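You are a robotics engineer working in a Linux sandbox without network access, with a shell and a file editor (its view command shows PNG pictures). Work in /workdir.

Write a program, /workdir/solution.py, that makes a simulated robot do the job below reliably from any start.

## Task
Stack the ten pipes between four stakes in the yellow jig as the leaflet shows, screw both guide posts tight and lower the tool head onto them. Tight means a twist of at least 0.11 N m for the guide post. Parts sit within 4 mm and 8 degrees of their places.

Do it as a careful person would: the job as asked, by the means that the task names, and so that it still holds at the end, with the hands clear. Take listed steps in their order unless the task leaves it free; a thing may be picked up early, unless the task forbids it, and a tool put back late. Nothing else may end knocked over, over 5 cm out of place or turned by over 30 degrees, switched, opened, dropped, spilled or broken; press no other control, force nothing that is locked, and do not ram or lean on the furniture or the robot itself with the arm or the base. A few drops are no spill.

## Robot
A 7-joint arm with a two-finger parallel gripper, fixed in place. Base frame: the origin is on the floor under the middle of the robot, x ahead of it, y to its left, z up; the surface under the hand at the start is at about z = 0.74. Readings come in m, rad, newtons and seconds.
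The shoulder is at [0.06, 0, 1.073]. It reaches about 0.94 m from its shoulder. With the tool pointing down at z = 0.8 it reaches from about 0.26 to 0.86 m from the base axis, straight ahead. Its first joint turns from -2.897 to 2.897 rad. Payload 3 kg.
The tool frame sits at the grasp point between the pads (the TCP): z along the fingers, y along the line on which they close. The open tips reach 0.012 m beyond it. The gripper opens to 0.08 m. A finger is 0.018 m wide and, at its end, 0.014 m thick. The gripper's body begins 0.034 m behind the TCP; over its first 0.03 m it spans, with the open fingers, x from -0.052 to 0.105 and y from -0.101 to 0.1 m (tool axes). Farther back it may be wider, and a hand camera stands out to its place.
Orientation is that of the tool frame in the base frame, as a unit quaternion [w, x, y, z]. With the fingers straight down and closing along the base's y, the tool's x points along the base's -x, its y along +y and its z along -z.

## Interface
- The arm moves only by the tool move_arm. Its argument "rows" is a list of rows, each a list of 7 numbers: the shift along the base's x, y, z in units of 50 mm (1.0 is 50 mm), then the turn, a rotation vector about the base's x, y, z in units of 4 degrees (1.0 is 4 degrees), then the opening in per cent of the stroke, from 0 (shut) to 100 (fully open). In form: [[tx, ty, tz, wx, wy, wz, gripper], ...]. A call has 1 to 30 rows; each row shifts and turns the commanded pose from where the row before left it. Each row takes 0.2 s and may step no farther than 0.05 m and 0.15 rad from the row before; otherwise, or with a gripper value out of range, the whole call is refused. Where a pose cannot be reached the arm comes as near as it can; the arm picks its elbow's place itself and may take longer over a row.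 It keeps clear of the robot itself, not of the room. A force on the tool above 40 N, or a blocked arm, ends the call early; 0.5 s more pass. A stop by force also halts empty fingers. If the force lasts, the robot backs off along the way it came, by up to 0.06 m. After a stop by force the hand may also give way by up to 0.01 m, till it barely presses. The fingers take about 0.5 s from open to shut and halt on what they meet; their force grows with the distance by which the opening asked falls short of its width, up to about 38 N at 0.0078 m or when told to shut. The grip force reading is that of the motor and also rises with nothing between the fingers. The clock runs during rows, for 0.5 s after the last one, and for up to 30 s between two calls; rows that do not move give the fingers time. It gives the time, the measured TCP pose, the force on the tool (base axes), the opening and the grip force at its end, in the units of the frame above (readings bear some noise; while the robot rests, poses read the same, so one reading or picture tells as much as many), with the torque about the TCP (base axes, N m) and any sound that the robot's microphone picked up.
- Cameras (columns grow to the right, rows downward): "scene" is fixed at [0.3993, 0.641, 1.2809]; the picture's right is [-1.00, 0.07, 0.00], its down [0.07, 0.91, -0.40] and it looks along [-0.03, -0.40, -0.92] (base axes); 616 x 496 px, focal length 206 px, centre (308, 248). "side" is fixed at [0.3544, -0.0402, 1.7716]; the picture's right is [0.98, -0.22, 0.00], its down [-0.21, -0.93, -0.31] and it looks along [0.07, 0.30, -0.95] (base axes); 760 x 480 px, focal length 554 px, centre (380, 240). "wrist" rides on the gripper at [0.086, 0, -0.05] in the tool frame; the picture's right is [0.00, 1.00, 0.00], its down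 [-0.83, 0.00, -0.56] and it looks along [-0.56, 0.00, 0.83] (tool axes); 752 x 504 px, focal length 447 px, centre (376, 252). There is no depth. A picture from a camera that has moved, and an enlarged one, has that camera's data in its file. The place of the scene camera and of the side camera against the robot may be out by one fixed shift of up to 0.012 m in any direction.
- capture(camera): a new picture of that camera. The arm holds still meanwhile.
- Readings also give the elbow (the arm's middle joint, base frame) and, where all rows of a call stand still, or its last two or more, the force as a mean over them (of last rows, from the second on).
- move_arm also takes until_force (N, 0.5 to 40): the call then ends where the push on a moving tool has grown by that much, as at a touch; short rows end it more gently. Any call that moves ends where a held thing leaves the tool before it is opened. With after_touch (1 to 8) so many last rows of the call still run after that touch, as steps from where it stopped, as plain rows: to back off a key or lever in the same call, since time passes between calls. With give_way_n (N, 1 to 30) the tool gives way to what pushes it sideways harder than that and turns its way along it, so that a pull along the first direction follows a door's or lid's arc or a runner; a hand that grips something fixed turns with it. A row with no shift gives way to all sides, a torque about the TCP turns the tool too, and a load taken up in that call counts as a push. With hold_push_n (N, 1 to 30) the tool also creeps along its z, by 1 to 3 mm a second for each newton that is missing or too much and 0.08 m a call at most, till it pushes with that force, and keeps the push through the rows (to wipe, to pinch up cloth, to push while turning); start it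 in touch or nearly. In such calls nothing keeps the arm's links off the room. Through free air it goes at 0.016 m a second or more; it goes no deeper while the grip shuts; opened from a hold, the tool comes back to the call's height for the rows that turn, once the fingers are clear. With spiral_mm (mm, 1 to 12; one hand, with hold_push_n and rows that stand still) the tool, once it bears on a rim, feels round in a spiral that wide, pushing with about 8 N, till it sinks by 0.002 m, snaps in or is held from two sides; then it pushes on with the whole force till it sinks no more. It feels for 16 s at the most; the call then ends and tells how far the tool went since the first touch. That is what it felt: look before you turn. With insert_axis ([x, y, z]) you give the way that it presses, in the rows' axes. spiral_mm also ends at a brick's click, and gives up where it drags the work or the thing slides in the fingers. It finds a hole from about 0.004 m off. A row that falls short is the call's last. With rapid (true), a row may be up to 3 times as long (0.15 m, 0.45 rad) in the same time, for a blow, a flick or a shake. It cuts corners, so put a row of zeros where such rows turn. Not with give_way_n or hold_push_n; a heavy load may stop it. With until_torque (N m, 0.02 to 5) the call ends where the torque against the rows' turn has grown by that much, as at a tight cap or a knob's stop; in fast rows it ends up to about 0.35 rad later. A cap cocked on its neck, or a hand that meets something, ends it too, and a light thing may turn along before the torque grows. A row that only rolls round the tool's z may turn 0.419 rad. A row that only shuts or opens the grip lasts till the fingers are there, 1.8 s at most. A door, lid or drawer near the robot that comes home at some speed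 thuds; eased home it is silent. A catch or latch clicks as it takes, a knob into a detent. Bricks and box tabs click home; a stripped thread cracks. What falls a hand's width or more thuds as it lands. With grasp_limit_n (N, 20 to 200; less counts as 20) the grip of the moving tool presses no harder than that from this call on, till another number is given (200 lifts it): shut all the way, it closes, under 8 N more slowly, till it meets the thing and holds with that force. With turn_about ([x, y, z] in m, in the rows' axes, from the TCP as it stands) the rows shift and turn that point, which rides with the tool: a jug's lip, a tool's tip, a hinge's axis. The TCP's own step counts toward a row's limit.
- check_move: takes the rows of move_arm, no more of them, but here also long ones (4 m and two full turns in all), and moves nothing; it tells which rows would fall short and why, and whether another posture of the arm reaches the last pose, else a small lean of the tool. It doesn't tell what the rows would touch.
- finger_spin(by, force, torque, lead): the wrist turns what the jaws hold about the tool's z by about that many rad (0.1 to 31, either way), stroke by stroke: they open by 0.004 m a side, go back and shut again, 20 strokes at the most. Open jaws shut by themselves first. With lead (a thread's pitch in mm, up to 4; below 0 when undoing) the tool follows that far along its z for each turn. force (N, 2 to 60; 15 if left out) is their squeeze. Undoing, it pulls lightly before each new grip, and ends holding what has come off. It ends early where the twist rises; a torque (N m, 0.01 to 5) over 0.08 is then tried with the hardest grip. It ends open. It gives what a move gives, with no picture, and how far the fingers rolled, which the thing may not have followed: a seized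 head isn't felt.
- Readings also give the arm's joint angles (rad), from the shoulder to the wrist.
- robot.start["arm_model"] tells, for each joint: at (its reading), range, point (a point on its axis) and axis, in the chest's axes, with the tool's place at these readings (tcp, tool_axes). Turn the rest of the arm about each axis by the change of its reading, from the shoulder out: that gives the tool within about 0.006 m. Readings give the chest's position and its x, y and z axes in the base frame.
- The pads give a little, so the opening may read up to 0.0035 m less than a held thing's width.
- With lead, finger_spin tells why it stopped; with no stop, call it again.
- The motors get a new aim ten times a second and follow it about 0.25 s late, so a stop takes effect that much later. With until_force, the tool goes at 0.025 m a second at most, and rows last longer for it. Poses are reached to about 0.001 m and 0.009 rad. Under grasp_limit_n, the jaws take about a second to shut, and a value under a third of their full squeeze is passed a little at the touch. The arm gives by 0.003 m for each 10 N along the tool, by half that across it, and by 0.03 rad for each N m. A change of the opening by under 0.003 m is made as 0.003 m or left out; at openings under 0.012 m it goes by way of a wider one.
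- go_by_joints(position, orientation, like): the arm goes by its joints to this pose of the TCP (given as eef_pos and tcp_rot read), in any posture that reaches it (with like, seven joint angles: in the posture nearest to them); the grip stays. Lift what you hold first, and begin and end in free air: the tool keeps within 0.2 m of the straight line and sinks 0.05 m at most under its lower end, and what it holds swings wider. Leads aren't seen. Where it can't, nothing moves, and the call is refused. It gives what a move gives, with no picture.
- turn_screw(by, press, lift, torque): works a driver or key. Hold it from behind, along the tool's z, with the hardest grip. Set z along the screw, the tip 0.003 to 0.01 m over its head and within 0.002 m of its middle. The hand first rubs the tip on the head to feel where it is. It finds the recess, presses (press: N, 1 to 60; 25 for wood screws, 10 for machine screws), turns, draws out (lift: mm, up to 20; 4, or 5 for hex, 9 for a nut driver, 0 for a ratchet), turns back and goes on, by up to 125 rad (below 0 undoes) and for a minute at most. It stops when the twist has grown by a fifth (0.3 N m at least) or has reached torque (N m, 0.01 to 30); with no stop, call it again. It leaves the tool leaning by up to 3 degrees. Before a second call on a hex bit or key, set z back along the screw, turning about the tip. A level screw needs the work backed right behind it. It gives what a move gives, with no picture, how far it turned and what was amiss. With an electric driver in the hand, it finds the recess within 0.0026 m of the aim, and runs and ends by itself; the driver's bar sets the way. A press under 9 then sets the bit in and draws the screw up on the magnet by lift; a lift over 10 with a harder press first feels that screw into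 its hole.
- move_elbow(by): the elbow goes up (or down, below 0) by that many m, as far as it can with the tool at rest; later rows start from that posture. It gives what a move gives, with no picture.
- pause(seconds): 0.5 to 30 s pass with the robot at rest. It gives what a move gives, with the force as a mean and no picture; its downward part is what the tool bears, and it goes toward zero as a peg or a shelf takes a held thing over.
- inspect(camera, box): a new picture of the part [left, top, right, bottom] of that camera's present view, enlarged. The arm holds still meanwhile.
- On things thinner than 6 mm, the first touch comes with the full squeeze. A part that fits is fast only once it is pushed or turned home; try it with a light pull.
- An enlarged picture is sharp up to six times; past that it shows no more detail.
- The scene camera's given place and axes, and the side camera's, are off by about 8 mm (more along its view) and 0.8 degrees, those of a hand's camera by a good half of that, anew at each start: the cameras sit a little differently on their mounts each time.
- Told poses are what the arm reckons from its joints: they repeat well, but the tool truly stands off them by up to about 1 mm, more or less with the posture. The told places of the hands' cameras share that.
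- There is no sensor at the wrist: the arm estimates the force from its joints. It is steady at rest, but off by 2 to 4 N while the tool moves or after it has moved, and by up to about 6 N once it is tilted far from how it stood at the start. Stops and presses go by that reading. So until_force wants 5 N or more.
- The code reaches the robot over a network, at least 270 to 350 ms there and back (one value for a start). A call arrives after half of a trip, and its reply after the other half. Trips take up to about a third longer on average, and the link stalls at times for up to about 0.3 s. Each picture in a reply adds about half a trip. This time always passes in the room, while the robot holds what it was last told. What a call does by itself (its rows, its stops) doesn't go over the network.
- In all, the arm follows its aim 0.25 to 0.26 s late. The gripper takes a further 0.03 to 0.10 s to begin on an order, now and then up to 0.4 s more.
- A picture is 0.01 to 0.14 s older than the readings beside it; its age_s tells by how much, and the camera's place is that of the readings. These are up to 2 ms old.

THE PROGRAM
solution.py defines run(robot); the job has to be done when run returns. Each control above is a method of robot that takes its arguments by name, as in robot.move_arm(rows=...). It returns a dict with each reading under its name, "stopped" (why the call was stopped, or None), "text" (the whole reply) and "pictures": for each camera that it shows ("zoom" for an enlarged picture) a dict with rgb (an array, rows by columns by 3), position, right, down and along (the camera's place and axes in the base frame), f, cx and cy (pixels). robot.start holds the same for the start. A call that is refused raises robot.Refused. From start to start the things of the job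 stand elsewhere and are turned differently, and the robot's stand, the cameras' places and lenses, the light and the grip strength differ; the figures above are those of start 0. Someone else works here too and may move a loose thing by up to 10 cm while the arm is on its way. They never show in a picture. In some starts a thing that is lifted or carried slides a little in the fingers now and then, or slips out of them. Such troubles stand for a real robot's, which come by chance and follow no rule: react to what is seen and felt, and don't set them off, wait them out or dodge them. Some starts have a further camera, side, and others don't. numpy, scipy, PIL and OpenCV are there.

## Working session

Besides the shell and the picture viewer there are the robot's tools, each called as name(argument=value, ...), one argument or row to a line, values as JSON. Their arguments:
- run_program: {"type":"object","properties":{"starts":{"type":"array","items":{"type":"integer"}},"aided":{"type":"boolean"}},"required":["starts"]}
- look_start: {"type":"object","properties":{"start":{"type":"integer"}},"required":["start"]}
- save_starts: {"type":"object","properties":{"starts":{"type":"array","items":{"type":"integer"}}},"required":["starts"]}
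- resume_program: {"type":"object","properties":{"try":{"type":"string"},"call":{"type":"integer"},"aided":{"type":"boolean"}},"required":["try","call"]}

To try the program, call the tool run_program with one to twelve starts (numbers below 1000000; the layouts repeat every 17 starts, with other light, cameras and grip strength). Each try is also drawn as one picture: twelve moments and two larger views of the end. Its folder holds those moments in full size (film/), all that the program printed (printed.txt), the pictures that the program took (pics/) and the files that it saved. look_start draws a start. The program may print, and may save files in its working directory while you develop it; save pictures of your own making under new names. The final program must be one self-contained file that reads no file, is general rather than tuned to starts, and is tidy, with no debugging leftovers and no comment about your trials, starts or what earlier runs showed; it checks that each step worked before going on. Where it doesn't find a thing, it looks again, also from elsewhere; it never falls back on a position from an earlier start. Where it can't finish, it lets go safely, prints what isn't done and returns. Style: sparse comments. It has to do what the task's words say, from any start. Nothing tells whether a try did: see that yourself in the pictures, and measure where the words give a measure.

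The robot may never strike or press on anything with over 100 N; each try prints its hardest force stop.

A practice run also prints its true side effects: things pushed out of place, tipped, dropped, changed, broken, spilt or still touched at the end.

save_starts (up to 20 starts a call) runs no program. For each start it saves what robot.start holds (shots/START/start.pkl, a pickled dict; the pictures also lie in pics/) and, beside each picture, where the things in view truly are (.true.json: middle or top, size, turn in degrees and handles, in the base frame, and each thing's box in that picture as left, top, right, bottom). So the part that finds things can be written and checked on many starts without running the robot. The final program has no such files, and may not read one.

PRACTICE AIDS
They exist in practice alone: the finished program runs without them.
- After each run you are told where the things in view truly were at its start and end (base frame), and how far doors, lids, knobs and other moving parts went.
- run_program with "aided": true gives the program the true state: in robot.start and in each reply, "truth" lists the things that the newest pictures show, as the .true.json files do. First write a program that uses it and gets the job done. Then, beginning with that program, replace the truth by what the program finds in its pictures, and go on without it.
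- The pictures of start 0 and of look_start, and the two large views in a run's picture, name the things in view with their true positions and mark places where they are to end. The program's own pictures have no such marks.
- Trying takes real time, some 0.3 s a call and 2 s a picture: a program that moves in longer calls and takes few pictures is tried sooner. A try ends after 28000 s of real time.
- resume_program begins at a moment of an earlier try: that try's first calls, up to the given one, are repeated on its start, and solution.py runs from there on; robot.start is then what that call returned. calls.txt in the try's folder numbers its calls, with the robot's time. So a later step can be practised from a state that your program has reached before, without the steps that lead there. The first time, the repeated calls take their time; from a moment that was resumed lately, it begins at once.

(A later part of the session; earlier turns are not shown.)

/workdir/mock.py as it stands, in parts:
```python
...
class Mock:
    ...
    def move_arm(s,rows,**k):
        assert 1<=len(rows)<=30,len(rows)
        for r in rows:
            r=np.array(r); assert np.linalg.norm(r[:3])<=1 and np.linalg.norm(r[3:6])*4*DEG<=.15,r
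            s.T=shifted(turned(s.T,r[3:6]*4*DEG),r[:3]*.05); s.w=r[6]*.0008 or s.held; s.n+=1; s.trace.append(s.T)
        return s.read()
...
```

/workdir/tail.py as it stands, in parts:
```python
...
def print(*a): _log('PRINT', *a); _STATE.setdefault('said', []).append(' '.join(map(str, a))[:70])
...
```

run_program(
  starts=[1001,1002,1003,1004,2005,2006,2007,2008,3009,3010,4011,4012],
  aided=true,
)

```text
start 1001: the program ran to its end; ended at 967 s after 388 calls; force stops 0; side effects: none; picture: runs/014_start1001/film.png
truly, at the start (base frame, m): short pipe middle [0.168, 0.52, 0.771], turned 45.0 degrees; short pipe middle [0.539, 0.15, 0.771], turned 45.0 degrees; short pipe middle [0.212, 0.568, 0.771], turned 45.0 degrees; short pipe middle [0.58, 0.199, 0.771], turned 45.0 degrees; short pipe middle [0.254, 0.616, 0.771], turned 45.0 degrees; short pipe middle [0.626, 0.243, 0.771], turned 45.0 degrees; short pipe middle [0.301, 0.659, 0.771], turned 45.0 degrees; short pipe middle [0.669, 0.291, 0.771], turned 45.0 degrees; short pipe middle [0.344, 0.707, 0.771], turned 45.0 degrees; short pipe middle [0.721, 0.329, 0.771], turned 45.0 degrees; blue stake middle [0.101, 0.652, 0.783], turned -45.0 degrees; blue stake middle [0.14, 0.691, 0.783], turned -45.0 degrees; blue stake middle [0.179, 0.73, 0.783], turned -45.0 degrees; blue stake middle [0.218, 0.769, 0.783], turned -45.0 degrees; red tool head middle [0.354, 0.284, 0.783], turned -48.0 degrees; guide post middle [0.693, 0.113, 0.854], turned -45.0 degrees
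truly, at the end (base frame, m): short pipe middle [0.456, 0.415, 0.791], turned -45.0 degrees; short pipe middle [0.483, 0.386, 0.79], turned -45.0 degrees; short pipe middle [0.4, 0.468, 0.79], turned -45.0 degrees; short pipe middle [0.428, 0.441, 0.79], turned -45.0 degrees; short pipe middle [0.441, 0.427, 0.818], turned -45.0 degrees; short pipe middle [0.469, 0.4, 0.818], turned -45.0 degrees; short pipe middle [0.455, 0.413, 0.845], turned -45.0 degrees; short pipe middle [0.414, 0.454, 0.818], turned -45.0 degrees; short pipe middle [0.441, 0.427, 0.872], turned -45.0 degrees; short pipe middle [0.428, 0.441, 0.845], turned 135.0 degrees; blue stake middle [0.533, 0.401, 0.789], turned -90.0 degrees; blue stake middle [0.415, 0.518, 0.789], turned -75.0 degrees; blue stake middle [0.469, 0.337, 0.789], turned -75.0 degrees; blue stake middle [0.352, 0.454, 0.789], turned -71.0 degrees; red tool head middle [0.442, 0.427, 0.94], turned -45.0 degrees; guide post middle [0.354, 0.515, 0.862], turned 0.0 degrees
['DROP stake 0.50', 'Looking again: forced.', 'DROP pipe 0.03', 'Looking again: forced.', 'push True 0.4', 'Done: the stack is built, the posts are tight, the head is on.', '10 pipe 1.5 4 stake 0.8 1 head 0.7 1 post 0.5']

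start 1002: the program ran to its end; ended at 1025 s after 406 calls; force stops 0; side effects: none; picture: runs/014_start1002/film.png
truly, at the start (base frame, m): short pipe middle [0.204, 0.485, 0.771], turned 45.0 degrees; short pipe middle [0.574, 0.114, 0.771], turned 45.0 degrees; short pipe middle [0.247, 0.532, 0.771], turned 45.0 degrees; short pipe middle [0.616, 0.163, 0.771], turned 45.0 degrees; short pipe middle [0.289, 0.581, 0.771], turned 45.0 degrees; short pipe middle [0.662, 0.208, 0.771], turned 45.0 degrees; short pipe middle [0.337, 0.624, 0.771], turned 45.0 degrees; short pipe middle [0.705, 0.256, 0.771], turned 45.0 degrees; short pipe middle [0.379, 0.671, 0.771], turned 45.0 degrees; short pipe middle [0.757, 0.294, 0.771], turned 45.0 degrees; blue stake middle [0.136, 0.617, 0.783], turned -45.0 degrees; blue stake middle [0.175, 0.656, 0.783], turned -45.0 degrees; blue stake middle [0.214, 0.695, 0.783], turned -45.0 degrees; blue stake middle [0.253, 0.734, 0.783], turned -45.0 degrees; red tool head middle [0.404, 0.312, 0.783], turned 144.0 degrees; guide post middle [0.728, 0.078, 0.854], turned -45.0 degrees
truly, at the end (base frame, m): short pipe middle [0.518, 0.351, 0.79], turned -45.0 degrees; short pipe middle [0.49, 0.378, 0.79], turned -45.0 degrees; short pipe middle [0.465, 0.407, 0.791], turned -45.0 degrees; short pipe middle [0.437, 0.434, 0.79], turned -45.0 degrees; short pipe middle [0.477, 0.392, 0.818], turned -45.0 degrees; short pipe middle [0.505, 0.365, 0.818], turned -45.0 degrees; short pipe middle [0.49, 0.377, 0.845], turned -45.0 degrees; short pipe middle [0.45, 0.42, 0.818], turned -45.0 degrees; short pipe middle [0.477, 0.392, 0.872], turned -45.0 degrees; short pipe middle [0.464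, 0.406, 0.845], turned 135.0 degrees; blue stake middle [0.568, 0.366, 0.789], turned -105.0 degrees; blue stake middle [0.45, 0.483, 0.789], turned -76.0 degrees; blue stake middle [0.504, 0.302, 0.789], turned -96.0 degrees; blue stake middle [0.387, 0.419, 0.789], turned -76.0 degrees; red tool head middle [0.477, 0.393, 0.94], turned 135.0 degrees; guide post middle [0.39, 0.48, 0.862], turned 25.0 degrees
['DROP stake 0.08', 'Looking again: forced.', 'DROP pipe 0.04', 'Looking again: forced.', 'Done: the stack is built, the posts are tight, the head is on.', '10 pipe 2.1 4 stake 0.8 1 head 0.3 1 post 0.8']

start 1003: the program ran to its end; ended at 930 s after 384 calls; force stops 0; side effects: none; picture: runs/014_start1003/film.png
truly, at the start (base frame, m): short pipe middle [0.204, 0.414, 0.771], turned 45.0 degrees; short pipe middle [0.574, 0.044, 0.771], turned 45.0 degrees; short pipe middle [0.247, 0.462, 0.771], turned 45.0 degrees; short pipe middle [0.616, 0.093, 0.771], turned 45.0 degrees; short pipe middle [0.289, 0.51, 0.771], turned 45.0 degrees; short pipe middle [0.662, 0.137, 0.771], turned 45.0 degrees; short pipe middle [0.337, 0.553, 0.771], turned 45.0 degrees; short pipe middle [0.705, 0.185, 0.771], turned 45.0 degrees; short pipe middle [0.379, 0.601, 0.771], turned 45.0 degrees; short pipe middle [0.757, 0.223, 0.771], turned 45.0 degrees; blue stake middle [0.136, 0.546, 0.783], turned -45.0 degrees; blue stake middle [0.175, 0.585, 0.783], turned -45.0 degrees; blue stake middle [0.214, 0.624, 0.783], turned -45.0 degrees; blue stake middle [0.253, 0.663, 0.783], turned -45.0 degrees; red tool head middle [0.371, 0.22, 0.783], turned -44.0 degrees; guide post middle [0.728, 0.007, 0.854], turned -45.0 degrees
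truly, at the end (base frame, m): short pipe middle [0.49, 0.307, 0.79], turned 135.0 degrees; short pipe middle [0.519, 0.281, 0.79], turned -45.0 degrees; short pipe middle [0.435, 0.362, 0.79], turned -45.0 degrees; short pipe middle [0.463, 0.335, 0.79], turned -45.0 degrees; short pipe middle [0.477, 0.321, 0.818], turned -45.0 degrees; short pipe middle [0.504, 0.294, 0.818], turned -45.0 degrees; short pipe middle [0.491, 0.308, 0.845], turned -45.0 degrees; short pipe middle [0.45, 0.349, 0.818], turned -45.0 degrees; short pipe middle [0.477, 0.321, 0.872], turned -45.0 degrees; short pipe middle [0.462, 0.334, 0.845], turned 135.0 degrees; blue stake middle [0.568, 0.295, 0.789], turned -90.0 degrees; blue stake middle [0.451, 0.413, 0.789], turned -71.0 degrees; blue stake middle [0.504, 0.231, 0.789], turned -90.0 degrees; blue stake middle [0.387, 0.349, 0.789], turned -75.0 degrees; red tool head middle [0.477, 0.321, 0.94], turned -45.0 degrees; guide post middle [0.39, 0.409, 0.862], turned 0.0 degrees
['DROP stake 0.20', 'Looking again: forced.', 'DROP pipe 0.46', 'Looking again: forced.', 'Done: the stack is built, the posts are tight, the head is on.', '10 pipe 1.9 4 stake 1.2 1 head 0.7 1 post 0.8']

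start 1004: the program ran to its end; ended at 1009 s after 402 calls; force stops 0; side effects: none; picture: runs/014_start1004/film.png
truly, at the start (base frame, m): short pipe middle [0.274, 0.485, 0.771], turned 45.0 degrees; short pipe middle [0.645, 0.114, 0.771], turned 45.0 degrees; short pipe middle [0.318, 0.532, 0.771], turned 45.0 degrees; short pipe middle [0.686, 0.163, 0.771], turned 45.0 degrees; short pipe middle [0.36, 0.581, 0.771], turned 45.0 degrees; short pipe middle [0.732, 0.208, 0.771], turned 45.0 degrees; short pipe middle [0.407, 0.624, 0.771], turned 45.0 degrees; short pipe middle [0.775, 0.256, 0.771], turned 45.0 degrees; short pipe middle [0.45, 0.671, 0.771], turned 45.0 degrees; short pipe middle [0.827, 0.294, 0.771], turned 45.0 degrees; blue stake middle [0.207, 0.617, 0.783], turned -45.0 degrees; blue stake middle [0.246, 0.656, 0.783], turned -45.0 degrees; blue stake middle [0.285, 0.695, 0.783], turned -45.0 degrees; blue stake middle [0.324, 0.734, 0.783], turned -45.0 degrees; red tool head middle [0.455, 0.294, 0.783], turned -49.0 degrees; guide post middle [0.799, 0.078, 0.854], turned -45.0 degrees
truly, at the end (base frame, m): short pipe middle [0.561, 0.378, 0.79], turned -45.0 degrees; short pipe middle [0.589, 0.351, 0.791], turned 135.0 degrees; short pipe middle [0.506, 0.433, 0.791], turned -45.0 degrees; short pipe middle [0.534, 0.406, 0.79], turned -45.0 degrees; short pipe middle [0.546, 0.391, 0.818], turned -45.0 degrees; short pipe middle [0.575, 0.365, 0.818], turned -45.0 degrees; short pipe middle [0.562, 0.379, 0.845], turned -45.0 degrees; short pipe middle [0.52, 0.419, 0.818], turned -45.0 degrees; short pipe middle [0.548, 0.392, 0.873], turned -45.0 degrees; short pipe middle [0.534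, 0.406, 0.845], turned 135.0 degrees; blue stake middle [0.638, 0.365, 0.789], turned -90.0 degrees; blue stake middle [0.521, 0.483, 0.789], turned -75.0 degrees; blue stake middle [0.575, 0.302, 0.789], turned -94.0 degrees; blue stake middle [0.457, 0.419, 0.789], turned -75.0 degrees; red tool head middle [0.548, 0.392, 0.94], turned -45.0 degrees; guide post middle [0.46, 0.48, 0.862], turned 0.0 degrees
['DROP stake 0.04', 'Looking again: forced.', 'DROP pipe 0.42', 'Looking again: forced.', 'Done: the stack is built, the posts are tight, the head is on.', '10 pipe 2.6 4 stake 0.9 1 head 0.7 1 post 0.5']

start 2005: the program ran to its end; ended at 993 s after 395 calls; force stops 0; side effects: none; picture: runs/014_start2005/film.png
truly, at the start (base frame, m): short pipe middle [0.204, 0.485, 0.771], turned 45.0 degrees; short pipe middle [0.574, 0.114, 0.771], turned 45.0 degrees; short pipe middle [0.247, 0.532, 0.771], turned 45.0 degrees; short pipe middle [0.616, 0.163, 0.771], turned 45.0 degrees; short pipe middle [0.289, 0.581, 0.771], turned 45.0 degrees; short pipe middle [0.662, 0.208, 0.771], turned 45.0 degrees; short pipe middle [0.337, 0.624, 0.771], turned 45.0 degrees; short pipe middle [0.705, 0.256, 0.771], turned 45.0 degrees; short pipe middle [0.379, 0.671, 0.771], turned 45.0 degrees; short pipe middle [0.757, 0.294, 0.771], turned 45.0 degrees; blue stake middle [0.136, 0.617, 0.783], turned -45.0 degrees; blue stake middle [0.175, 0.656, 0.783], turned -45.0 degrees; blue stake middle [0.214, 0.695, 0.783], turned -45.0 degrees; blue stake middle [0.253, 0.734, 0.783], turned -45.0 degrees; red tool head middle [0.404, 0.312, 0.783], turned 144.0 degrees; guide post middle [0.728, 0.078, 0.854], turned -45.0 degrees
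truly, at the end (base frame, m): short pipe middle [0.519, 0.352, 0.79], turned -45.0 degrees; short pipe middle [0.491, 0.378, 0.79], turned -45.0 degrees; short pipe middle [0.465, 0.407, 0.791], turned -45.0 degrees; short pipe middle [0.436, 0.433, 0.79], turned -45.0 degrees; short pipe middle [0.505, 0.365, 0.818], turned -45.0 degrees; short pipe middle [0.478, 0.393, 0.818], turned -45.0 degrees; short pipe middle [0.45, 0.42, 0.818], turned -45.0 degrees; short pipe middle [0.492, 0.379, 0.845], turned -45.0 degrees; short pipe middle [0.464, 0.407, 0.845], turned -45.0 degrees; short pipe middle [0.478, 0.393, 0.872], turned 135.0 degrees; blue stake middle [0.568, 0.365, 0.789], turned -105.0 degrees; blue stake middle [0.45, 0.483, 0.789], turned -75.0 degrees; blue stake middle [0.504, 0.302, 0.789], turned -91.0 degrees; blue stake middle [0.386, 0.419, 0.789], turned -75.0 degrees; red tool head middle [0.477, 0.392, 0.94], turned 135.0 degrees; guide post middle [0.39, 0.48, 0.862], turned 15.0 degrees
['DROP guide post 0.36', 'Looking again: forced.', 'DROP tool head 0.56', 'Looking again: forced.', 'Done: the stack is built, the posts are tight, the head is on.', '10 pipe 2.1 4 stake 0.9 1 head 0.7 1 post 0.8']

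start 2006: the program ran to its end; ended at 934 s after 385 calls; force stops 0; side effects: none; picture: runs/014_start2006/film.png
truly, at the start (base frame, m): short pipe middle [0.204, 0.414, 0.771], turned 45.0 degrees; short pipe middle [0.574, 0.044, 0.771], turned 45.0 degrees; short pipe middle [0.247, 0.462, 0.771], turned 45.0 degrees; short pipe middle [0.616, 0.093, 0.771], turned 45.0 degrees; short pipe middle [0.289, 0.51, 0.771], turned 45.0 degrees; short pipe middle [0.662, 0.137, 0.771], turned 45.0 degrees; short pipe middle [0.337, 0.553, 0.771], turned 45.0 degrees; short pipe middle [0.705, 0.185, 0.771], turned 45.0 degrees; short pipe middle [0.379, 0.601, 0.771], turned 45.0 degrees; short pipe middle [0.757, 0.223, 0.771], turned 45.0 degrees; blue stake middle [0.136, 0.546, 0.783], turned -45.0 degrees; blue stake middle [0.175, 0.585, 0.783], turned -45.0 degrees; blue stake middle [0.214, 0.624, 0.783], turned -45.0 degrees; blue stake middle [0.253, 0.663, 0.783], turned -45.0 degrees; red tool head middle [0.371, 0.219, 0.783], turned -44.0 degrees; guide post middle [0.728, 0.007, 0.854], turned -45.0 degrees
truly, at the end (base frame, m): short pipe middle [0.518, 0.28, 0.79], turned -45.0 degrees; short pipe middle [0.491, 0.308, 0.791], turned -45.0 degrees; short pipe middle [0.464, 0.336, 0.79], turned -45.0 degrees; short pipe middle [0.436, 0.363, 0.791], turned -45.0 degrees; short pipe middle [0.505, 0.294, 0.818], turned -45.0 degrees; short pipe middle [0.477, 0.322, 0.818], turned -45.0 degrees; short pipe middle [0.45, 0.349, 0.818], turned -45.0 degrees; short pipe middle [0.491, 0.308, 0.845], turned -45.0 degrees; short pipe middle [0.463, 0.335, 0.845], turned -45.0 degrees; short pipe middle [0.479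, 0.322, 0.873], turned 135.0 degrees; blue stake middle [0.568, 0.295, 0.789], turned -90.0 degrees; blue stake middle [0.451, 0.412, 0.789], turned -75.0 degrees; blue stake middle [0.504, 0.231, 0.789], turned -91.0 degrees; blue stake middle [0.387, 0.349, 0.789], turned -76.0 degrees; red tool head middle [0.477, 0.321, 0.94], turned -45.0 degrees; guide post middle [0.39, 0.409, 0.862], turned 5.0 degrees
['DROP guide post 0.02', 'Looking again: forced.', 'DROP tool head 0.26', 'Looking again: forced.', 'Done: the stack is built, the posts are tight, the head is on.', '10 pipe 2.1 4 stake 0.9 1 head 0.7 1 post 0.8']

start 2007: the program ran to its end; ended at 765 s after 332 calls; force stops 0; side effects: none; picture: runs/014_start2007/film.png
truly, at the start (base frame, m): short pipe middle [0.274, 0.485, 0.771], turned 45.0 degrees; short pipe middle [0.645, 0.114, 0.771], turned 45.0 degrees; short pipe middle [0.318, 0.532, 0.771], turned 45.0 degrees; short pipe middle [0.687, 0.163, 0.771], turned 45.0 degrees; short pipe middle [0.36, 0.581, 0.771], turned 45.0 degrees; short pipe middle [0.732, 0.208, 0.771], turned 45.0 degrees; short pipe middle [0.407, 0.624, 0.771], turned 45.0 degrees; short pipe middle [0.775, 0.255, 0.771], turned 45.0 degrees; short pipe middle [0.45, 0.671, 0.771], turned 45.0 degrees; short pipe middle [0.827, 0.294, 0.771], turned 45.0 degrees; blue stake middle [0.207, 0.617, 0.783], turned -45.0 degrees; blue stake middle [0.246, 0.656, 0.783], turned -45.0 degrees; blue stake middle [0.285, 0.695, 0.783], turned -45.0 degrees; blue stake middle [0.324, 0.734, 0.783], turned -45.0 degrees; red tool head middle [0.455, 0.294, 0.783], turned -49.0 degrees; guide post middle [0.799, 0.078, 0.854], turned -45.0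 degrees
truly, at the end (base frame, m): short pipe middle [0.562, 0.378, 0.79], turned -45.0 degrees; short pipe middle [0.589, 0.351, 0.791], turned -45.0 degrees; short pipe middle [0.506, 0.433, 0.79], turned -45.0 degrees; short pipe middle [0.535, 0.406, 0.791], turned -45.0 degrees; short pipe middle [0.548, 0.392, 0.818], turned -45.0 degrees; short pipe middle [0.575, 0.364, 0.818], turned -45.0 degrees; short pipe middle [0.561, 0.378, 0.845], turned -45.0 degrees; short pipe middle [0.52, 0.419, 0.818], turned -45.0 degrees; short pipe middle [0.547, 0.392, 0.873], turned -45.0 degrees; short pipe middle [0.534, 0.406, 0.845], turned 135.0 degrees; blue stake middle [0.638, 0.365, 0.789], turned -90.0 degrees; blue stake middle [0.521, 0.483, 0.789], turned -75.0 degrees; blue stake middle [0.575, 0.302, 0.789], turned -90.0 degrees; blue stake middle [0.458, 0.419, 0.789], turned -75.0 degrees; red tool head middle [0.455, 0.294, 0.783], turned -49.0 degrees; guide post middle [0.64, 0.314, 0.794], turned 42.0 degrees
['DROP guide post 0.61', 'Looking again: forced.', 'Stopping: no guide post can be brought to its place.', 'Not done: place 1 x tool head, place 1 x guide post, tighten 1 x guide', '10 pipe 1.4 4 stake 0.9 1 head 207.4 1 post 68.7']

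start 2008: the program ran to its end; ended at 1364 s after 485 calls; force stops 0; side effects: none; picture: runs/014_start2008/film.png
truly, at the start (base frame, m): short pipe middle [0.133, 0.485, 0.771], turned 45.0 degrees; short pipe middle [0.504, 0.114, 0.771], turned 45.0 degrees; short pipe middle [0.176, 0.532, 0.771], turned 45.0 degrees; short pipe middle [0.545, 0.163, 0.771], turned 45.0 degrees; short pipe middle [0.218, 0.581, 0.771], turned 45.0 degrees; short pipe middle [0.591, 0.208, 0.771], turned 45.0 degrees; short pipe middle [0.266, 0.624, 0.771], turned 45.0 degrees; short pipe middle [0.634, 0.256, 0.771], turned 45.0 degrees; short pipe middle [0.309, 0.671, 0.771], turned 45.0 degrees; short pipe middle [0.686, 0.294, 0.771], turned 45.0 degrees; blue stake middle [0.065, 0.617, 0.783], turned -45.0 degrees; blue stake middle [0.104, 0.656, 0.783], turned -45.0 degrees; blue stake middle [0.143, 0.695, 0.783], turned -45.0 degrees; blue stake middle [0.182, 0.734, 0.783], turned -45.0 degrees; red tool head middle [0.276, 0.296, 0.783], turned -50.0 degrees; guide post middle [0.658, 0.078, 0.854], turned -45.0 degrees
truly, at the end (base frame, m): short pipe middle [0.447, 0.35, 0.79], turned -45.0 degrees; short pipe middle [0.42, 0.378, 0.79], turned -45.0 degrees; short pipe middle [0.393, 0.407, 0.791], turned -45.0 degrees; short pipe middle [0.365, 0.433, 0.79], turned -45.0 degrees; short pipe middle [0.434, 0.365, 0.818], turned -45.0 degrees; short pipe middle [0.406, 0.392, 0.818], turned -45.0 degrees; short pipe middle [0.38, 0.42, 0.818], turned -45.0 degrees; short pipe middle [0.42, 0.378, 0.845], turned -45.0 degrees; short pipe middle [0.393, 0.406, 0.845], turned -45.0 degrees; short pipe middle [0.407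, 0.392, 0.872], turned 135.0 degrees; blue stake middle [0.497, 0.366, 0.789], turned -90.0 degrees; blue stake middle [0.38, 0.483, 0.789], turned -63.0 degrees; blue stake middle [0.434, 0.301, 0.79], turned -89.0 degrees; blue stake middle [0.316, 0.42, 0.789], turned -60.0 degrees; red tool head middle [0.432, 0.323, 0.854], turned -52.0 degrees; guide post middle [0.319, 0.48, 0.862], turned 15.0 degrees
['DROP guide post 0.49', 'Looking again: forced.', 'DROP tool head 0.91', 'Looking again: forced.', 'Stopping: no stake can be brought to its place.', 'Not done: place 1 x stake, place 1 x tool head', '10 pipe 1.9 4 stake 1.5 1 head 113.5 1 post 0.5']

start 3009: the program ran to its end; ended at 1083 s after 432 calls; force stops 0; side effects: none; picture: runs/014_start3009/film.png
truly, at the start (base frame, m): short pipe middle [0.204, 0.414, 0.771], turned 45.0 degrees; short pipe middle [0.574, 0.044, 0.771], turned 45.0 degrees; short pipe middle [0.247, 0.462, 0.771], turned 45.0 degrees; short pipe middle [0.616, 0.093, 0.771], turned 45.0 degrees; short pipe middle [0.289, 0.51, 0.771], turned 45.0 degrees; short pipe middle [0.662, 0.137, 0.771], turned 45.0 degrees; short pipe middle [0.337, 0.553, 0.771], turned 45.0 degrees; short pipe middle [0.705, 0.185, 0.771], turned 45.0 degrees; short pipe middle [0.379, 0.601, 0.771], turned 45.0 degrees; short pipe middle [0.757, 0.223, 0.771], turned 45.0 degrees; blue stake middle [0.136, 0.546, 0.783], turned -45.0 degrees; blue stake middle [0.175, 0.585, 0.783], turned -45.0 degrees; blue stake middle [0.214, 0.624, 0.783], turned -45.0 degrees; blue stake middle [0.253, 0.663, 0.783], turned -45.0 degrees; red tool head middle [0.371, 0.219, 0.783], turned -44.0 degrees; guide post middle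 [0.728, 0.007, 0.854], turned -45.0 degrees
truly, at the end (base frame, m): short pipe middle [0.518, 0.28, 0.79], turned -45.0 degrees; short pipe middle [0.492, 0.308, 0.79], turned -45.0 degrees; short pipe middle [0.463, 0.335, 0.791], turned -45.0 degrees; short pipe middle [0.436, 0.362, 0.791], turned -45.0 degrees; short pipe middle [0.505, 0.294, 0.818], turned -45.0 degrees; short pipe middle [0.478, 0.322, 0.818], turned -45.0 degrees; short pipe middle [0.45, 0.349, 0.818], turned -45.0 degrees; short pipe middle [0.477, 0.321, 0.872], turned -45.0 degrees; short pipe middle [0.492, 0.308, 0.845], turned -45.0 degrees; short pipe middle [0.464, 0.335, 0.845], turned 135.0 degrees; blue stake middle [0.568, 0.295, 0.789], turned -91.0 degrees; blue stake middle [0.45, 0.412, 0.789], turned -73.0 degrees; blue stake middle [0.504, 0.231, 0.789], turned -91.0 degrees; blue stake middle [0.387, 0.349, 0.789], turned -76.0 degrees; red tool head middle [0.477, 0.321, 0.94], turned -45.0 degrees; guide post middle [0.39, 0.409, 0.862], turned -5.0 degrees
['DROP pipe 0.07', 'Looking again: forced.', 'DROP pipe 0.33', 'Looking again: forced.', 'Done: the stack is built, the posts are tight, the head is on.', '10 pipe 1.4 4 stake 0.7 1 head 0.7 1 post 0.8']

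start 3010: the program ran to its end; ended at 912 s after 374 calls; force stops 0; side effects: none; picture: runs/014_start3010/film.png
truly, at the start (base frame, m): short pipe middle [0.274, 0.485, 0.771], turned 45.0 degrees; short pipe middle [0.645, 0.114, 0.771], turned 45.0 degrees; short pipe middle [0.318, 0.532, 0.771], turned 45.0 degrees; short pipe middle [0.687, 0.163, 0.771], turned 45.0 degrees; short pipe middle [0.36, 0.581, 0.771], turned 45.0 degrees; short pipe middle [0.732, 0.208, 0.771], turned 45.0 degrees; short pipe middle [0.407, 0.624, 0.771], turned 45.0 degrees; short pipe middle [0.775, 0.255, 0.771], turned 45.0 degrees; short pipe middle [0.45, 0.671, 0.771], turned 45.0 degrees; short pipe middle [0.827, 0.294, 0.771], turned 45.0 degrees; blue stake middle [0.207, 0.617, 0.783], turned -45.0 degrees; blue stake middle [0.246, 0.656, 0.783], turned -45.0 degrees; blue stake middle [0.285, 0.695, 0.783], turned -45.0 degrees; blue stake middle [0.324, 0.734, 0.783], turned -45.0 degrees; red tool head middle [0.455, 0.294, 0.783], turned -49.0 degrees; guide post middle [0.799, 0.078, 0.854], turned -45.0 degrees
truly, at the end (base frame, m): short pipe middle [0.589, 0.351, 0.79], turned -45.0 degrees; short pipe middle [0.562, 0.379, 0.791], turned -45.0 degrees; short pipe middle [0.506, 0.432, 0.791], turned -45.0 degrees; short pipe middle [0.535, 0.406, 0.791], turned 135.0 degrees; short pipe middle [0.548, 0.392, 0.818], turned -45.0 degrees; short pipe middle [0.576, 0.365, 0.818], turned -45.0 degrees; short pipe middle [0.52, 0.42, 0.818], turned -45.0 degrees; short pipe middle [0.562, 0.379, 0.845], turned -45.0 degrees; short pipe middle [0.548, 0.392, 0.873], turned -45.0 degrees; short pipe middle [0.535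, 0.407, 0.845], turned 135.0 degrees; blue stake middle [0.638, 0.366, 0.789], turned -90.0 degrees; blue stake middle [0.521, 0.483, 0.789], turned -75.0 degrees; blue stake middle [0.575, 0.302, 0.789], turned -90.0 degrees; blue stake middle [0.458, 0.42, 0.789], turned -60.0 degrees; red tool head middle [0.548, 0.392, 0.94], turned -45.0 degrees; guide post middle [0.46, 0.48, 0.862], turned 0.0 degrees
['DROP pipe 0.08', 'Looking again: forced.', 'DROP pipe 0.80', 'Looking again: forced.', 'push True 0.4', 'Done: the stack is built, the posts are tight, the head is on.', '10 pipe 2.2 4 stake 0.7 1 head 0.7 1 post 0.5']

start 4011: the program ran to its end; ended at 847 s after 370 calls; force stops 0; side effects: none; picture: runs/014_start4011/film.png
truly, at the start (base frame, m): short pipe middle [0.204, 0.485, 0.771], turned 45.0 degrees; short pipe middle [0.574, 0.114, 0.771], turned 45.0 degrees; short pipe middle [0.247, 0.532, 0.771], turned 45.0 degrees; short pipe middle [0.616, 0.163, 0.771], turned 45.0 degrees; short pipe middle [0.289, 0.581, 0.771], turned 45.0 degrees; short pipe middle [0.662, 0.208, 0.771], turned 45.0 degrees; short pipe middle [0.337, 0.624, 0.771], turned 45.0 degrees; short pipe middle [0.705, 0.256, 0.771], turned 45.0 degrees; short pipe middle [0.379, 0.671, 0.771], turned 45.0 degrees; short pipe middle [0.757, 0.294, 0.771], turned 45.0 degrees; blue stake middle [0.136, 0.617, 0.783], turned -45.0 degrees; blue stake middle [0.175, 0.656, 0.783], turned -45.0 degrees; blue stake middle [0.214, 0.695, 0.783], turned -45.0 degrees; blue stake middle [0.253, 0.734, 0.783], turned -45.0 degrees; red tool head middle [0.404, 0.312, 0.783], turned 144.0 degrees; guide post middle [0.728, 0.078, 0.854], turned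 -45.0 degrees
truly, at the end (base frame, m): short pipe middle [0.491, 0.378, 0.791], turned -45.0 degrees; short pipe middle [0.518, 0.351, 0.79], turned -45.0 degrees; short pipe middle [0.463, 0.406, 0.79], turned -45.0 degrees; short pipe middle [0.436, 0.433, 0.79], turned -45.0 degrees; short pipe middle [0.505, 0.365, 0.818], turned -45.0 degrees; short pipe middle [0.477, 0.392, 0.818], turned -45.0 degrees; short pipe middle [0.491, 0.378, 0.845], turned -45.0 degrees; short pipe middle [0.45, 0.419, 0.818], turned -45.0 degrees; short pipe middle [0.464, 0.406, 0.845], turned -45.0 degrees; short pipe middle [0.478, 0.392, 0.873], turned 135.0 degrees; blue stake middle [0.568, 0.366, 0.789], turned -105.0 degrees; blue stake middle [0.451, 0.483, 0.789], turned -76.0 degrees; blue stake middle [0.504, 0.302, 0.789], turned -90.0 degrees; blue stake middle [0.083, 0.962, 0.746], turned -48.0 degrees; red tool head middle [0.404, 0.312, 0.783], turned 144.0 degrees; guide post middle [0.728, 0.078, 0.854], turned -45.0 degrees
['DROP stake 0.15', 'Looking again: forced.', 'Stopping: no stake can be brought to its place.', 'Not done: place 1 x stake, place 1 x tool head, place 2 x guide post, ', '10 pipe 1.4 4 stake 604.9 1 head 191.0 1 post 279.8']

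start 4012: the program ran to its end; ended at 812 s after 406 calls; force stops 0; side effects: none; picture: runs/014_start4012/film.png
truly, at the start (base frame, m): short pipe middle [0.204, 0.414, 0.771], turned 45.0 degrees; short pipe middle [0.574, 0.044, 0.771], turned 45.0 degrees; short pipe middle [0.247, 0.462, 0.771], turned 45.0 degrees; short pipe middle [0.616, 0.093, 0.771], turned 45.0 degrees; short pipe middle [0.289, 0.51, 0.771], turned 45.0 degrees; short pipe middle [0.662, 0.137, 0.771], turned 45.0 degrees; short pipe middle [0.337, 0.553, 0.771], turned 45.0 degrees; short pipe middle [0.705, 0.185, 0.771], turned 45.0 degrees; short pipe middle [0.379, 0.601, 0.771], turned 45.0 degrees; short pipe middle [0.757, 0.223, 0.771], turned 45.0 degrees; blue stake middle [0.136, 0.546, 0.783], turned -45.0 degrees; blue stake middle [0.175, 0.585, 0.783], turned -45.0 degrees; blue stake middle [0.214, 0.624, 0.783], turned -45.0 degrees; blue stake middle [0.253, 0.663, 0.783], turned -45.0 degrees; red tool head middle [0.371, 0.219, 0.783], turned -44.0 degrees; guide post middle [0.728, 0.007, 0.854], turned -45.0 degrees
truly, at the end (base frame, m): short pipe middle [0.463, 0.335, 0.791], turned -45.0 degrees; short pipe middle [0.518, 0.28, 0.79], turned -45.0 degrees; short pipe middle [0.436, 0.363, 0.79], turned -45.0 degrees; short pipe middle [0.505, 0.295, 0.818], turned -45.0 degrees; short pipe middle [0.491, 0.308, 0.79], turned -45.0 degrees; short pipe middle [0.478, 0.322, 0.818], turned -45.0 degrees; short pipe middle [0.45, 0.349, 0.818], turned -45.0 degrees; short pipe middle [0.491, 0.308, 0.845], turned -45.0 degrees; short pipe middle [0.463, 0.335, 0.845], turned -45.0 degrees; short pipe middle [0.477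, 0.321, 0.872], turned 135.0 degrees; blue stake middle [0.568, 0.295, 0.789], turned -90.0 degrees; blue stake middle [0.387, 0.349, 0.789], turned -111.0 degrees; blue stake middle [0.451, 0.412, 0.789], turned -75.0 degrees; blue stake middle [0.504, 0.231, 0.789], turned -90.0 degrees; red tool head middle [0.371, 0.219, 0.783], turned -44.0 degrees; guide post middle [0.39, 0.409, 0.866], turned 24.0 degrees
['DROP stake 0.58', 'Looking again: forced.', 'DROP guide post 0.71', 'Looking again: forced.', 'Looking again: the arm fell short.', 'Looking again: the arm fell short.', 'Looking again: the arm fell short.', 'Looking again: the arm fell short.', 'Looking again: the arm fell short.', 'Looking again: the arm fell short.', 'Looking again: the arm fell short.', 'Looking again: the arm fell short.', 'Looking again: the arm fell short.', 'Looking again: the arm fell short.', 'Looking again: the arm fell short.', 'Looking again: the arm fell short.', 'Looking again: the arm fell short.', 'Looking again: the arm fell short.', 'Stopping: too many steps went wrong.', 'The hand may not be clear: the arm fell short.', 'Not done: place 1 x tool head, place 1 x guide post, tighten 2 x guide', '10 pipe 1.1 4 stake 0.9 1 head 215.5 1 post 4.1']
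```

```bash
cd /workdir; grep -n -A60 "DROP guide" runs/014_start4012/log.txt | grep -v "align pipe\|align stake" | cut -c1-260 | head -50; tail -30 runs/014_start4012/calls.txt | cut -c1-200
```

```text
198: 631.7 DROP guide post 0.71 [-56.  24. 335.] tilt 0 yaw 40 span 0.504
199- 636.3    grip 0.0 25.1 [1.18, -0.01, -0.41, 2.07, -0.0, 1.08, -0.69]
200- 636.3 PRINT Looking again: forced.
201- 640.8    move_arm {'until_force': 15} z 1.1251 F [-0.2, 1.5, 0.9] Tz -0.13 w 0.0079  
206- 654.7    align tool head 2 pic 65 0.48 moved [ 0.  -0.1 -0.1] turn 0.2 err [ 0.3 -0.4 -1.4]
208- 654.7 search guide post 0 of 1 views 3 pic 65 t 2.8 [0.29, 0.23, 0.21, 0.0, 0.21, 0.08, 0.11, 0.09, 0.12, 0.1]
209- 673.6    go_by_joints {'position': [0.4773, 0.1977, 1.1491], 'orientation': [0.009, 0.827, -0.561, 0.014], 'like': [0.4424360276738232, 0.0, 0.0, 2.1, 0.0, 1.1, -1.5070540707211229]} z 1.1493 F [-1.3, -0.2, 2.4] Tz 0.07 w 0.0079  
214- 673.6    align tool head 5 pic 68 0.55 moved [-0.1  0.2  0.1] turn 0.1 err [ 0.3 -0.2 -1.3]
216- 673.6 search guide post 0 of 1 views 6 pic 68 t 5.4 [0.29, 0.22, 0.22, 0.0, 0.08, 0.2, 0.11, 0.27, 0.29, 0.23]
217- 696.7    go_by_joints {'position': [0.1364, 0.5046, 1.1486], 'orientation': [-0.017, 0.032, 0.999, 0.001], 'like': [1.4205305710390097, 0.0, 0.0, 2.1, 0.0, 1.1, 1.4845727392784092]} z 1.1483 F [-0.9, 0.9, 1.5] Tz 0.02 w 0.0079  
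222- 696.7    align tool head 4 pic 71 0.55 moved [-0.   0.1  0.1] turn 0.1 err [ 0.2 -0.1 -1.1]
224- 696.7 search guide post 1 of 1 views 6 pic 71 t 4.8 [0.3, 0.1, 0.18, -0.01, 0.12, 0.1, 0.08, 0.07, 0.1, 0.09] [-94.  24.  73.] [0.83, 0.0, 0.55]
225- 696.7 PLAN guide post 1 0 t 0.9 [-99.  21.  82.] tilt 12 yaw -85 span 0.420 -> [-132.   -6.  155.] tilt 55 yaw -59 span 0.382 g [-10.   0.   0.]
226- 709.6    align guide post 1 pic 72 0.46 moved [ 0.4 -0.3 -0. ] turn 0.1 err [ 2.4 -0.6 -0.6]
227- 714.6    move_arm {'until_force': 7.5} z 0.8220 F [1.1, 0.7, 1.3] Tz 0.1 w 0.0361  
228- 714.6    feel short 0.6
229- 715.9    grip 0.0235 32.4 [0.96, 0.4, -0.09, 2.37, 0.28, 0.17, 1.25]
230- 723.0    inhand guide post pic 73 0.46 n 1 w 0.0235 moved [ 0.4 -0.6  0. ] turn 0.0 err [ 2.  -0.3  1.4]
231- 723.0    align jig/other 1 pic 73 0.00 moved [-0.  -0.2  0. ] turn 0.0 
232- 726.1    move_arm {'until_force': 7.5} z 0.9035 F [0.7, 2.7, -0.8] Tz -0.27 w 0.0235 stopped in row 2: TOUCH 
233- 726.1    feel short 13.5
234- 743.6    move_arm {'hold_push_n': 9, 'spiral_mm': 4, 'insert_axis': [0, 0, -1]} z 0.9028 F [0.6, 4.3, 6.6] Tz -0.37 w 0.0233  ['the tool went since the first touch: [0.0006, -0.0006, -0.0008]']
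235- 744.6    inhand guide post pic 74 0.41 n 1 w 0.0233 moved [-0.2  0.2  0. ] turn 0.1 err [ 0.8 -0.3  0.3]
236- 744.6    align jig/other 1 pic 74 0.00 moved [-0.   0.1 -0. ] turn 0.0 
237- 747.9    move_arm {'until_force': 7.5} z 0.9029 F [0.1, 3.3, -1.7] Tz -0.42 w 0.0233 stopped in row 2: TOUCH 
238- 747.9    feel short 12.8
239- 759.4    move_arm {'hold_push_n': 9, 'spiral_mm': 8, 'insert_axis': [0, 0, -1]} z 0.8956 F [0.4, 3.0, -1.7] Tz -0.3 w 0.0233 stopped in row 5: it sank and bears again, or is held from two sides ['the tool went since the first touch: [-0.0024, 0.0007, -0.0
240- 764.5    align guide post 1 pic 75 0.44 moved [ 0.2 -0.5  2.9] turn 0.1 err [ 0.5 -0.6  0.4]
241- 764.5 TIGHTEN
242- 766.3    move_arm {} z 0.9796 F [-0.2, 3.7, 1.9] Tz -0.56 w 0.0284  ["out of reach, approached as far as the arm can: row 2 (row 2: the arm would meet the robot's body; short by 0.017 m and 0.0 rad)"]
243- 767.7    move_arm {} z 0.9811 F [-0.2, 2.5, 1.8] Tz -0.39 w 0.0284  ["out of reach, approached as far as the arm can: row 3 (row 3: the arm would meet the robot's body; short by 0.004 m and 0.07 rad)"]
244- 767.7 PRINT Looking again: the arm fell short.
245- 770.0    move_arm {'until_force': 15} z 0.9811 F [-0.4, 2.5, 1.8] Tz -0.39 w 0.0363  ['out of reach, approached as far as the arm can: row 1 (row 1: joint 1 at its end (1 is at the shoulder); short by 0.003 m and 0.0 rad)']
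246- 771.0    move_arm {} z 0.9811 F [-0.3, 2.5, 1.8] Tz -0.39 w 0.0363  ['out of reach, approached as far as the arm can: row 1 (row 1: joint 1 at its end (1 is at the shoulder); short by 0.008 m and 0.0 rad)']
247- 771.0 PRINT Looking again: the arm fell short.
248- 773.3    move_arm {'until_force': 15} z 0.9811 F [-0.3, 2.5, 1.8] Tz -0.39 w 0.0444  ['out of reach, approached as far as the arm can: row 1 (row 1: joint 1 at its end (1 is at the shoulder); short by 0.003 m and 0.0 rad)']
249- 774.4    move_arm {} z 0.9811 F [-0.3, 2.5, 1.8] Tz -0.39 w 0.0444  ['out of reach, approached as far as the arm can: row 1 (row 1: joint 1 at its end (1 is at the shoulder); short by 0.008 m and 0.0 rad)']
250- 774.4 PRINT Looking again: the arm fell short.
251- 776.8    move_arm {'until_force': 15} z 0.9811 F [-0.3, 2.5, 1.8] Tz -0.4 w 0.0524  ['out of reach, approached as far as the arm can: row 1 (row 1: joint 1 at its end (1 is at the shoulder); short by 0.003 m and 0.0 rad)']
252- 777.9    move_arm {} z 0.9811 F [-0.3, 2.5, 1.9] Tz -0.39 w 0.0524  ['out of reach, approached as far as the arm can: row 1 (row 1: joint 1 at its end (1 is at the shoulder); short by 0.008 m and 0.0 rad)']
253- 777.9 PRINT Looking again: the arm fell short.
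254- 780.2    move_arm {'until_force': 15} z 0.9811 F [-0.4, 2.5, 1.9] Tz -0.41 w 0.0605  ['out of reach, approached as far as the arm can: row 1 (row 1: joint 1 at its end (1 is at the shoulder); short by 0.003 m and 0.0 rad)']
255- 781.3    move_arm {} z 0.9811 F [-0.3, 2.5, 1.9] Tz -0.4 w 0.0605  ['out of reach, approached as far as the arm can: row 1 (row 1: joint 1 at its end (1 is at the shoulder); short by 0.008 m and 0.0 rad)']
256- 781.3 PRINT Looking again: the arm fell short.
257- 783.6    move_arm {'until_force': 15} z 0.9811 F [-0.4, 2.5, 1.9] Tz -0.4 w 0.0684  ['out of reach, approached as far as the arm can: row 1 (row 1: joint 1 at its end (1 is at the shoulder); short by 0.003 m and 0.0 rad)']
258- 784.6    move_arm {} z 0.9811 F [-0.3, 2.5, 1.9] Tz -0.4 w 0.0684  ['out of reach, approached as far as the arm can: row 1 (row 1: joint 1 at its end (1 is at the shoulder); short by 0.008 m and 0.0 rad)']
377 782.5 s move_arm
378 783.6 s move_arm
379 784.6 s move_arm
380 785.6 s move_arm
381 786.7 s move_arm
382 787.7 s move_arm
383 789.2 s move_arm
384 790.2 s move_arm
385 791.3 s move_arm
386 792.3 s move_arm
387 793.4 s move_arm
388 794.4 s move_arm
389 795.4 s move_arm
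390 796.5 s move_arm
391 797.5 s move_arm
392 798.5 s move_arm
393 799.5 s move_arm
394 800.6 s move_arm
395 801.7 s move_arm
396 802.7 s move_arm
397 803.7 s move_arm
398 804.8 s move_arm
399 805.8 s move_arm
400 806.9 s move_arm
401 808.0 s move_arm
402 809.0 s move_arm
403 810.0 s move_arm
404 811.1 s move_arm
405 811.4 s capture
406 811.8 s capture
```

View /workdir/runs/014_start4012/film.png

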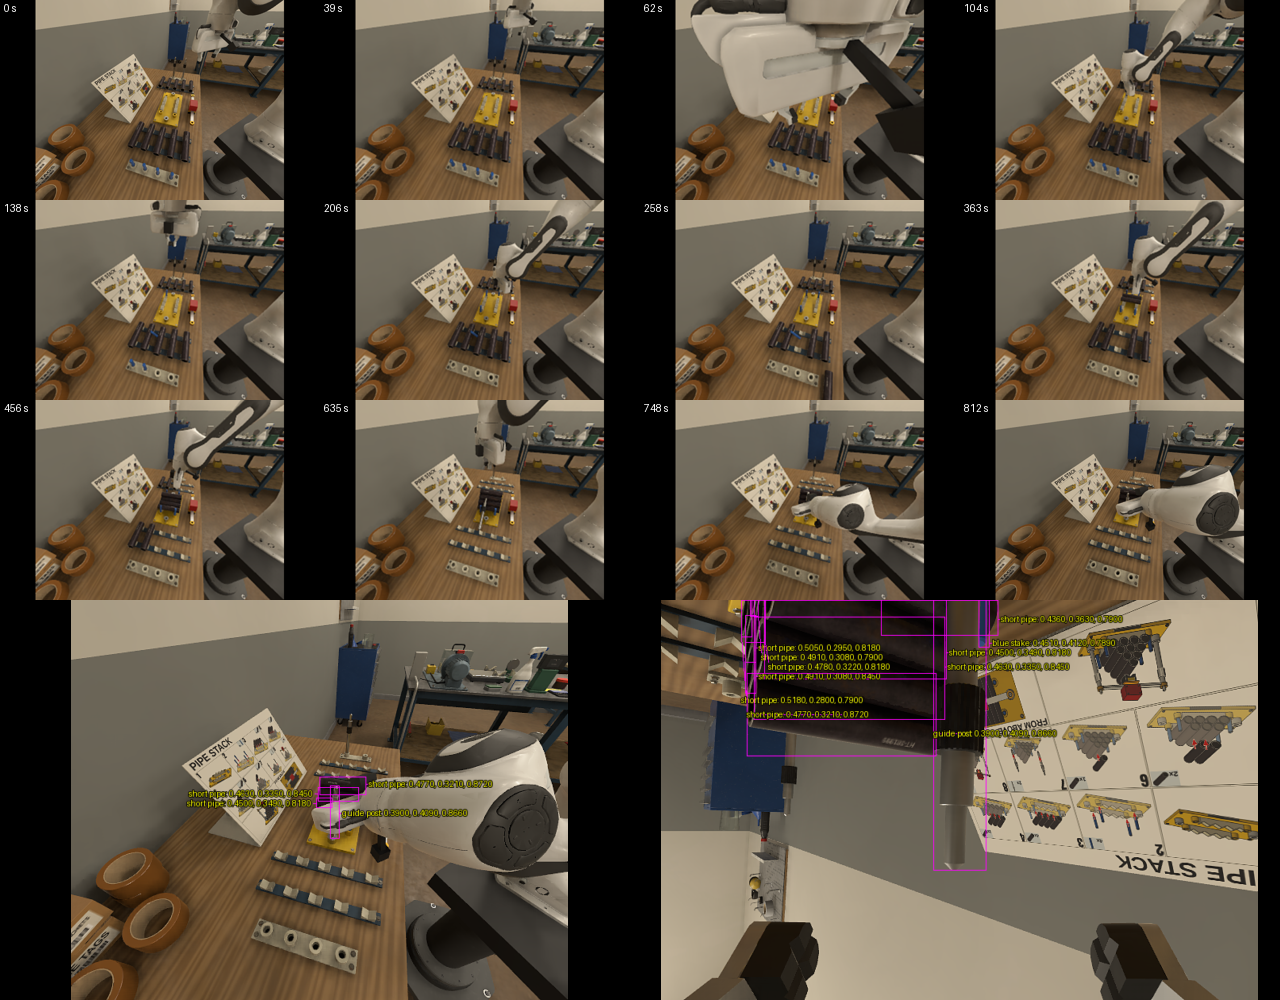

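```bash
cd /workdir; awk '$2>715 && $2<772' runs/014_start4012/calls.txt | tr '\n' ';'; cp solution.py /tmp/sol_drops.py; cat > solution.py <<'EOF'
import numpy as np
def show(n, r): print(n, r['time'], np.round(r['eef_pos'],3), np.round(r['joint angles'],2), r['elbow'], r.get('stopped'), [l[:160] for l in r['text'].split('\n') if 'elbow' in l or 'reach' in l])
def run(robot):
    show('start', robot.start)
    for k in range(3):
        show('elbow', robot.move_elbow(by=0.3))
    show('up', robot.move_arm(rows=[[0,0,.4,0,0,0,40]]*5))
    show('elbow', robot.move_elbow(by=0.3))
EOF
```

```text
347 715.9 s move_arm;348 717.1 s move_arm;349 723.0 s move_arm;350 723.4 s capture;351 724.5 s move_arm;352 726.1 s move_arm;353 743.6 s move_arm;354 744.6 s move_arm;355 744.9 s capture;356 746.2 s move_arm;357 747.9 s move_arm;358 759.4 s move_arm;359 760.6 s move_arm;360 763.1 s move_arm;361 764.5 s move_arm;362 764.9 s capture;363 766.3 s move_arm;364 767.7 s move_arm;365 769.0 s move_arm;366 770.0 s move_arm;367 771.0 s move_arm;
```

resume_program(
  try="runs/014_start4012",
  call=364,
  aided=true,
)

```text
start 4012: the program ran to its end; ended at 774 s after 5 calls; force stops 0; side effects: none; picture: runs/015_start4012/film.png
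truly, at the start (base frame, m): short pipe middle [0.204, 0.414, 0.771], turned 45.0 degrees; short pipe middle [0.574, 0.044, 0.771], turned 45.0 degrees; short pipe middle [0.247, 0.462, 0.771], turned 45.0 degrees; short pipe middle [0.616, 0.093, 0.771], turned 45.0 degrees; short pipe middle [0.289, 0.51, 0.771], turned 45.0 degrees; short pipe middle [0.662, 0.137, 0.771], turned 45.0 degrees; short pipe middle [0.337, 0.553, 0.771], turned 45.0 degrees; short pipe middle [0.705, 0.185, 0.771], turned 45.0 degrees; short pipe middle [0.379, 0.601, 0.771], turned 45.0 degrees; short pipe middle [0.757, 0.223, 0.771], turned 45.0 degrees; blue stake middle [0.136, 0.546, 0.783], turned -45.0 degrees; blue stake middle [0.175, 0.585, 0.783], turned -45.0 degrees; blue stake middle [0.214, 0.624, 0.783], turned -45.0 degrees; blue stake middle [0.253, 0.663, 0.783], turned -45.0 degrees; red tool head middle [0.371, 0.219, 0.783], turned -44.0 degrees; guide post middle [0.728, 0.007, 0.854], turned -45.0 degrees
truly, at the end (base frame, m): short pipe middle [0.463, 0.335, 0.791], turned -45.0 degrees; short pipe middle [0.518, 0.28, 0.79], turned -45.0 degrees; short pipe middle [0.436, 0.363, 0.79], turned -45.0 degrees; short pipe middle [0.505, 0.295, 0.818], turned -45.0 degrees; short pipe middle [0.491, 0.308, 0.79], turned -45.0 degrees; short pipe middle [0.478, 0.322, 0.818], turned -45.0 degrees; short pipe middle [0.45, 0.349, 0.818], turned -45.0 degrees; short pipe middle [0.491, 0.308, 0.845], turned -45.0 degrees; short pipe middle [0.463, 0.335, 0.845], turned -45.0 degrees; short pipe middle [0.477, 0.321, 0.872], turned 135.0 degrees; blue stake middle [0.568, 0.295, 0.789], turned -90.0 degrees; blue stake middle [0.387, 0.349, 0.789], turned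 -111.0 degrees; blue stake middle [0.451, 0.412, 0.789], turned -75.0 degrees; blue stake middle [0.504, 0.231, 0.789], turned -90.0 degrees; red tool head middle [0.371, 0.219, 0.783], turned -44.0 degrees; guide post middle [0.39, 0.409, 0.866], turned 24.0 degrees
start 767.7 [0.315 0.419 0.981] [ 2.86  0.69 -1.63  2.54 -0.5   0.51  1.79] [-0.1061, 0.1349, 1.3201] None ['elbow: [-0.1061, 0.1349, 1.3201]', "out of reach, approached as far as the arm can: row 3 (row 3: the arm would meet the robot's body; short by 0.004 m and 0.07 rad)"]
elbow 768.8 [0.315 0.419 0.981] [ 2.86  0.69 -1.63  2.54 -0.5   0.51  1.79] [-0.1061, 0.1349, 1.3201] None ['elbow: [-0.1061, 0.1349, 1.3201]', 'out of reach, approached as far as the arm can: row 1']
elbow 770.0 [0.315 0.419 0.981] [ 2.86  0.69 -1.63  2.54 -0.5   0.51  1.79] [-0.1061, 0.1349, 1.3201] None ['elbow: [-0.1061, 0.1349, 1.3201]', 'out of reach, approached as far as the arm can: row 1']
elbow 771.1 [0.315 0.419 0.981] [ 2.86  0.69 -1.63  2.54 -0.5   0.51  1.79] [-0.1061, 0.1349, 1.3201] None ['elbow: [-0.1061, 0.1349, 1.3201]', 'out of reach, approached as far as the arm can: row 1']
up 772.7 [0.315 0.419 0.981] [ 2.86  0.69 -1.63  2.54 -0.5   0.51  1.79] [-0.1061, 0.1349, 1.3201] None ['elbow: [-0.1061, 0.1349, 1.3201]', 'out of reach, approached as far as the arm can: row 1 (row 1: joint 1 at its end (1 is at the shoulder); short by 0.02 m and 0.0 rad)']
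elbow 773.8 [0.315 0.419 0.981] [ 2.86  0.69 -1.63  2.54 -0.5   0.51  1.79] [-0.1061, 0.1349, 1.3201] None ['elbow: [-0.1061, 0.1349, 1.3201]', 'out of reach, approached as far as the arm can: row 1']
```

```bash
cd /workdir; cat > solution.py <<'EOF'
import numpy as np
def show(n, r): print(n, r['time'], np.round(r['eef_pos'],3), np.round(r['joint angles'],2), r['elbow'], r.get('stopped'), [l[:160] for l in r['text'].split('\n') if 'reach' in l])
def run(robot):
    s = robot.start; p = np.array(s['eef_pos']); b = np.arctan2(p[1], p[0]-.06)
    try:
        show('joints', robot.go_by_joints(position=[p[0], p[1], 1.15], orientation=s['tcp_rot'], like=[float(b),0,0,2.1,0,1.1,0.5]))
    except robot.Refused as e: print('refused', e)
    show('up', robot.move_arm(rows=[[0,0,.2,0,0,0,40]]*5))
EOF
```

```text
(no output)
```

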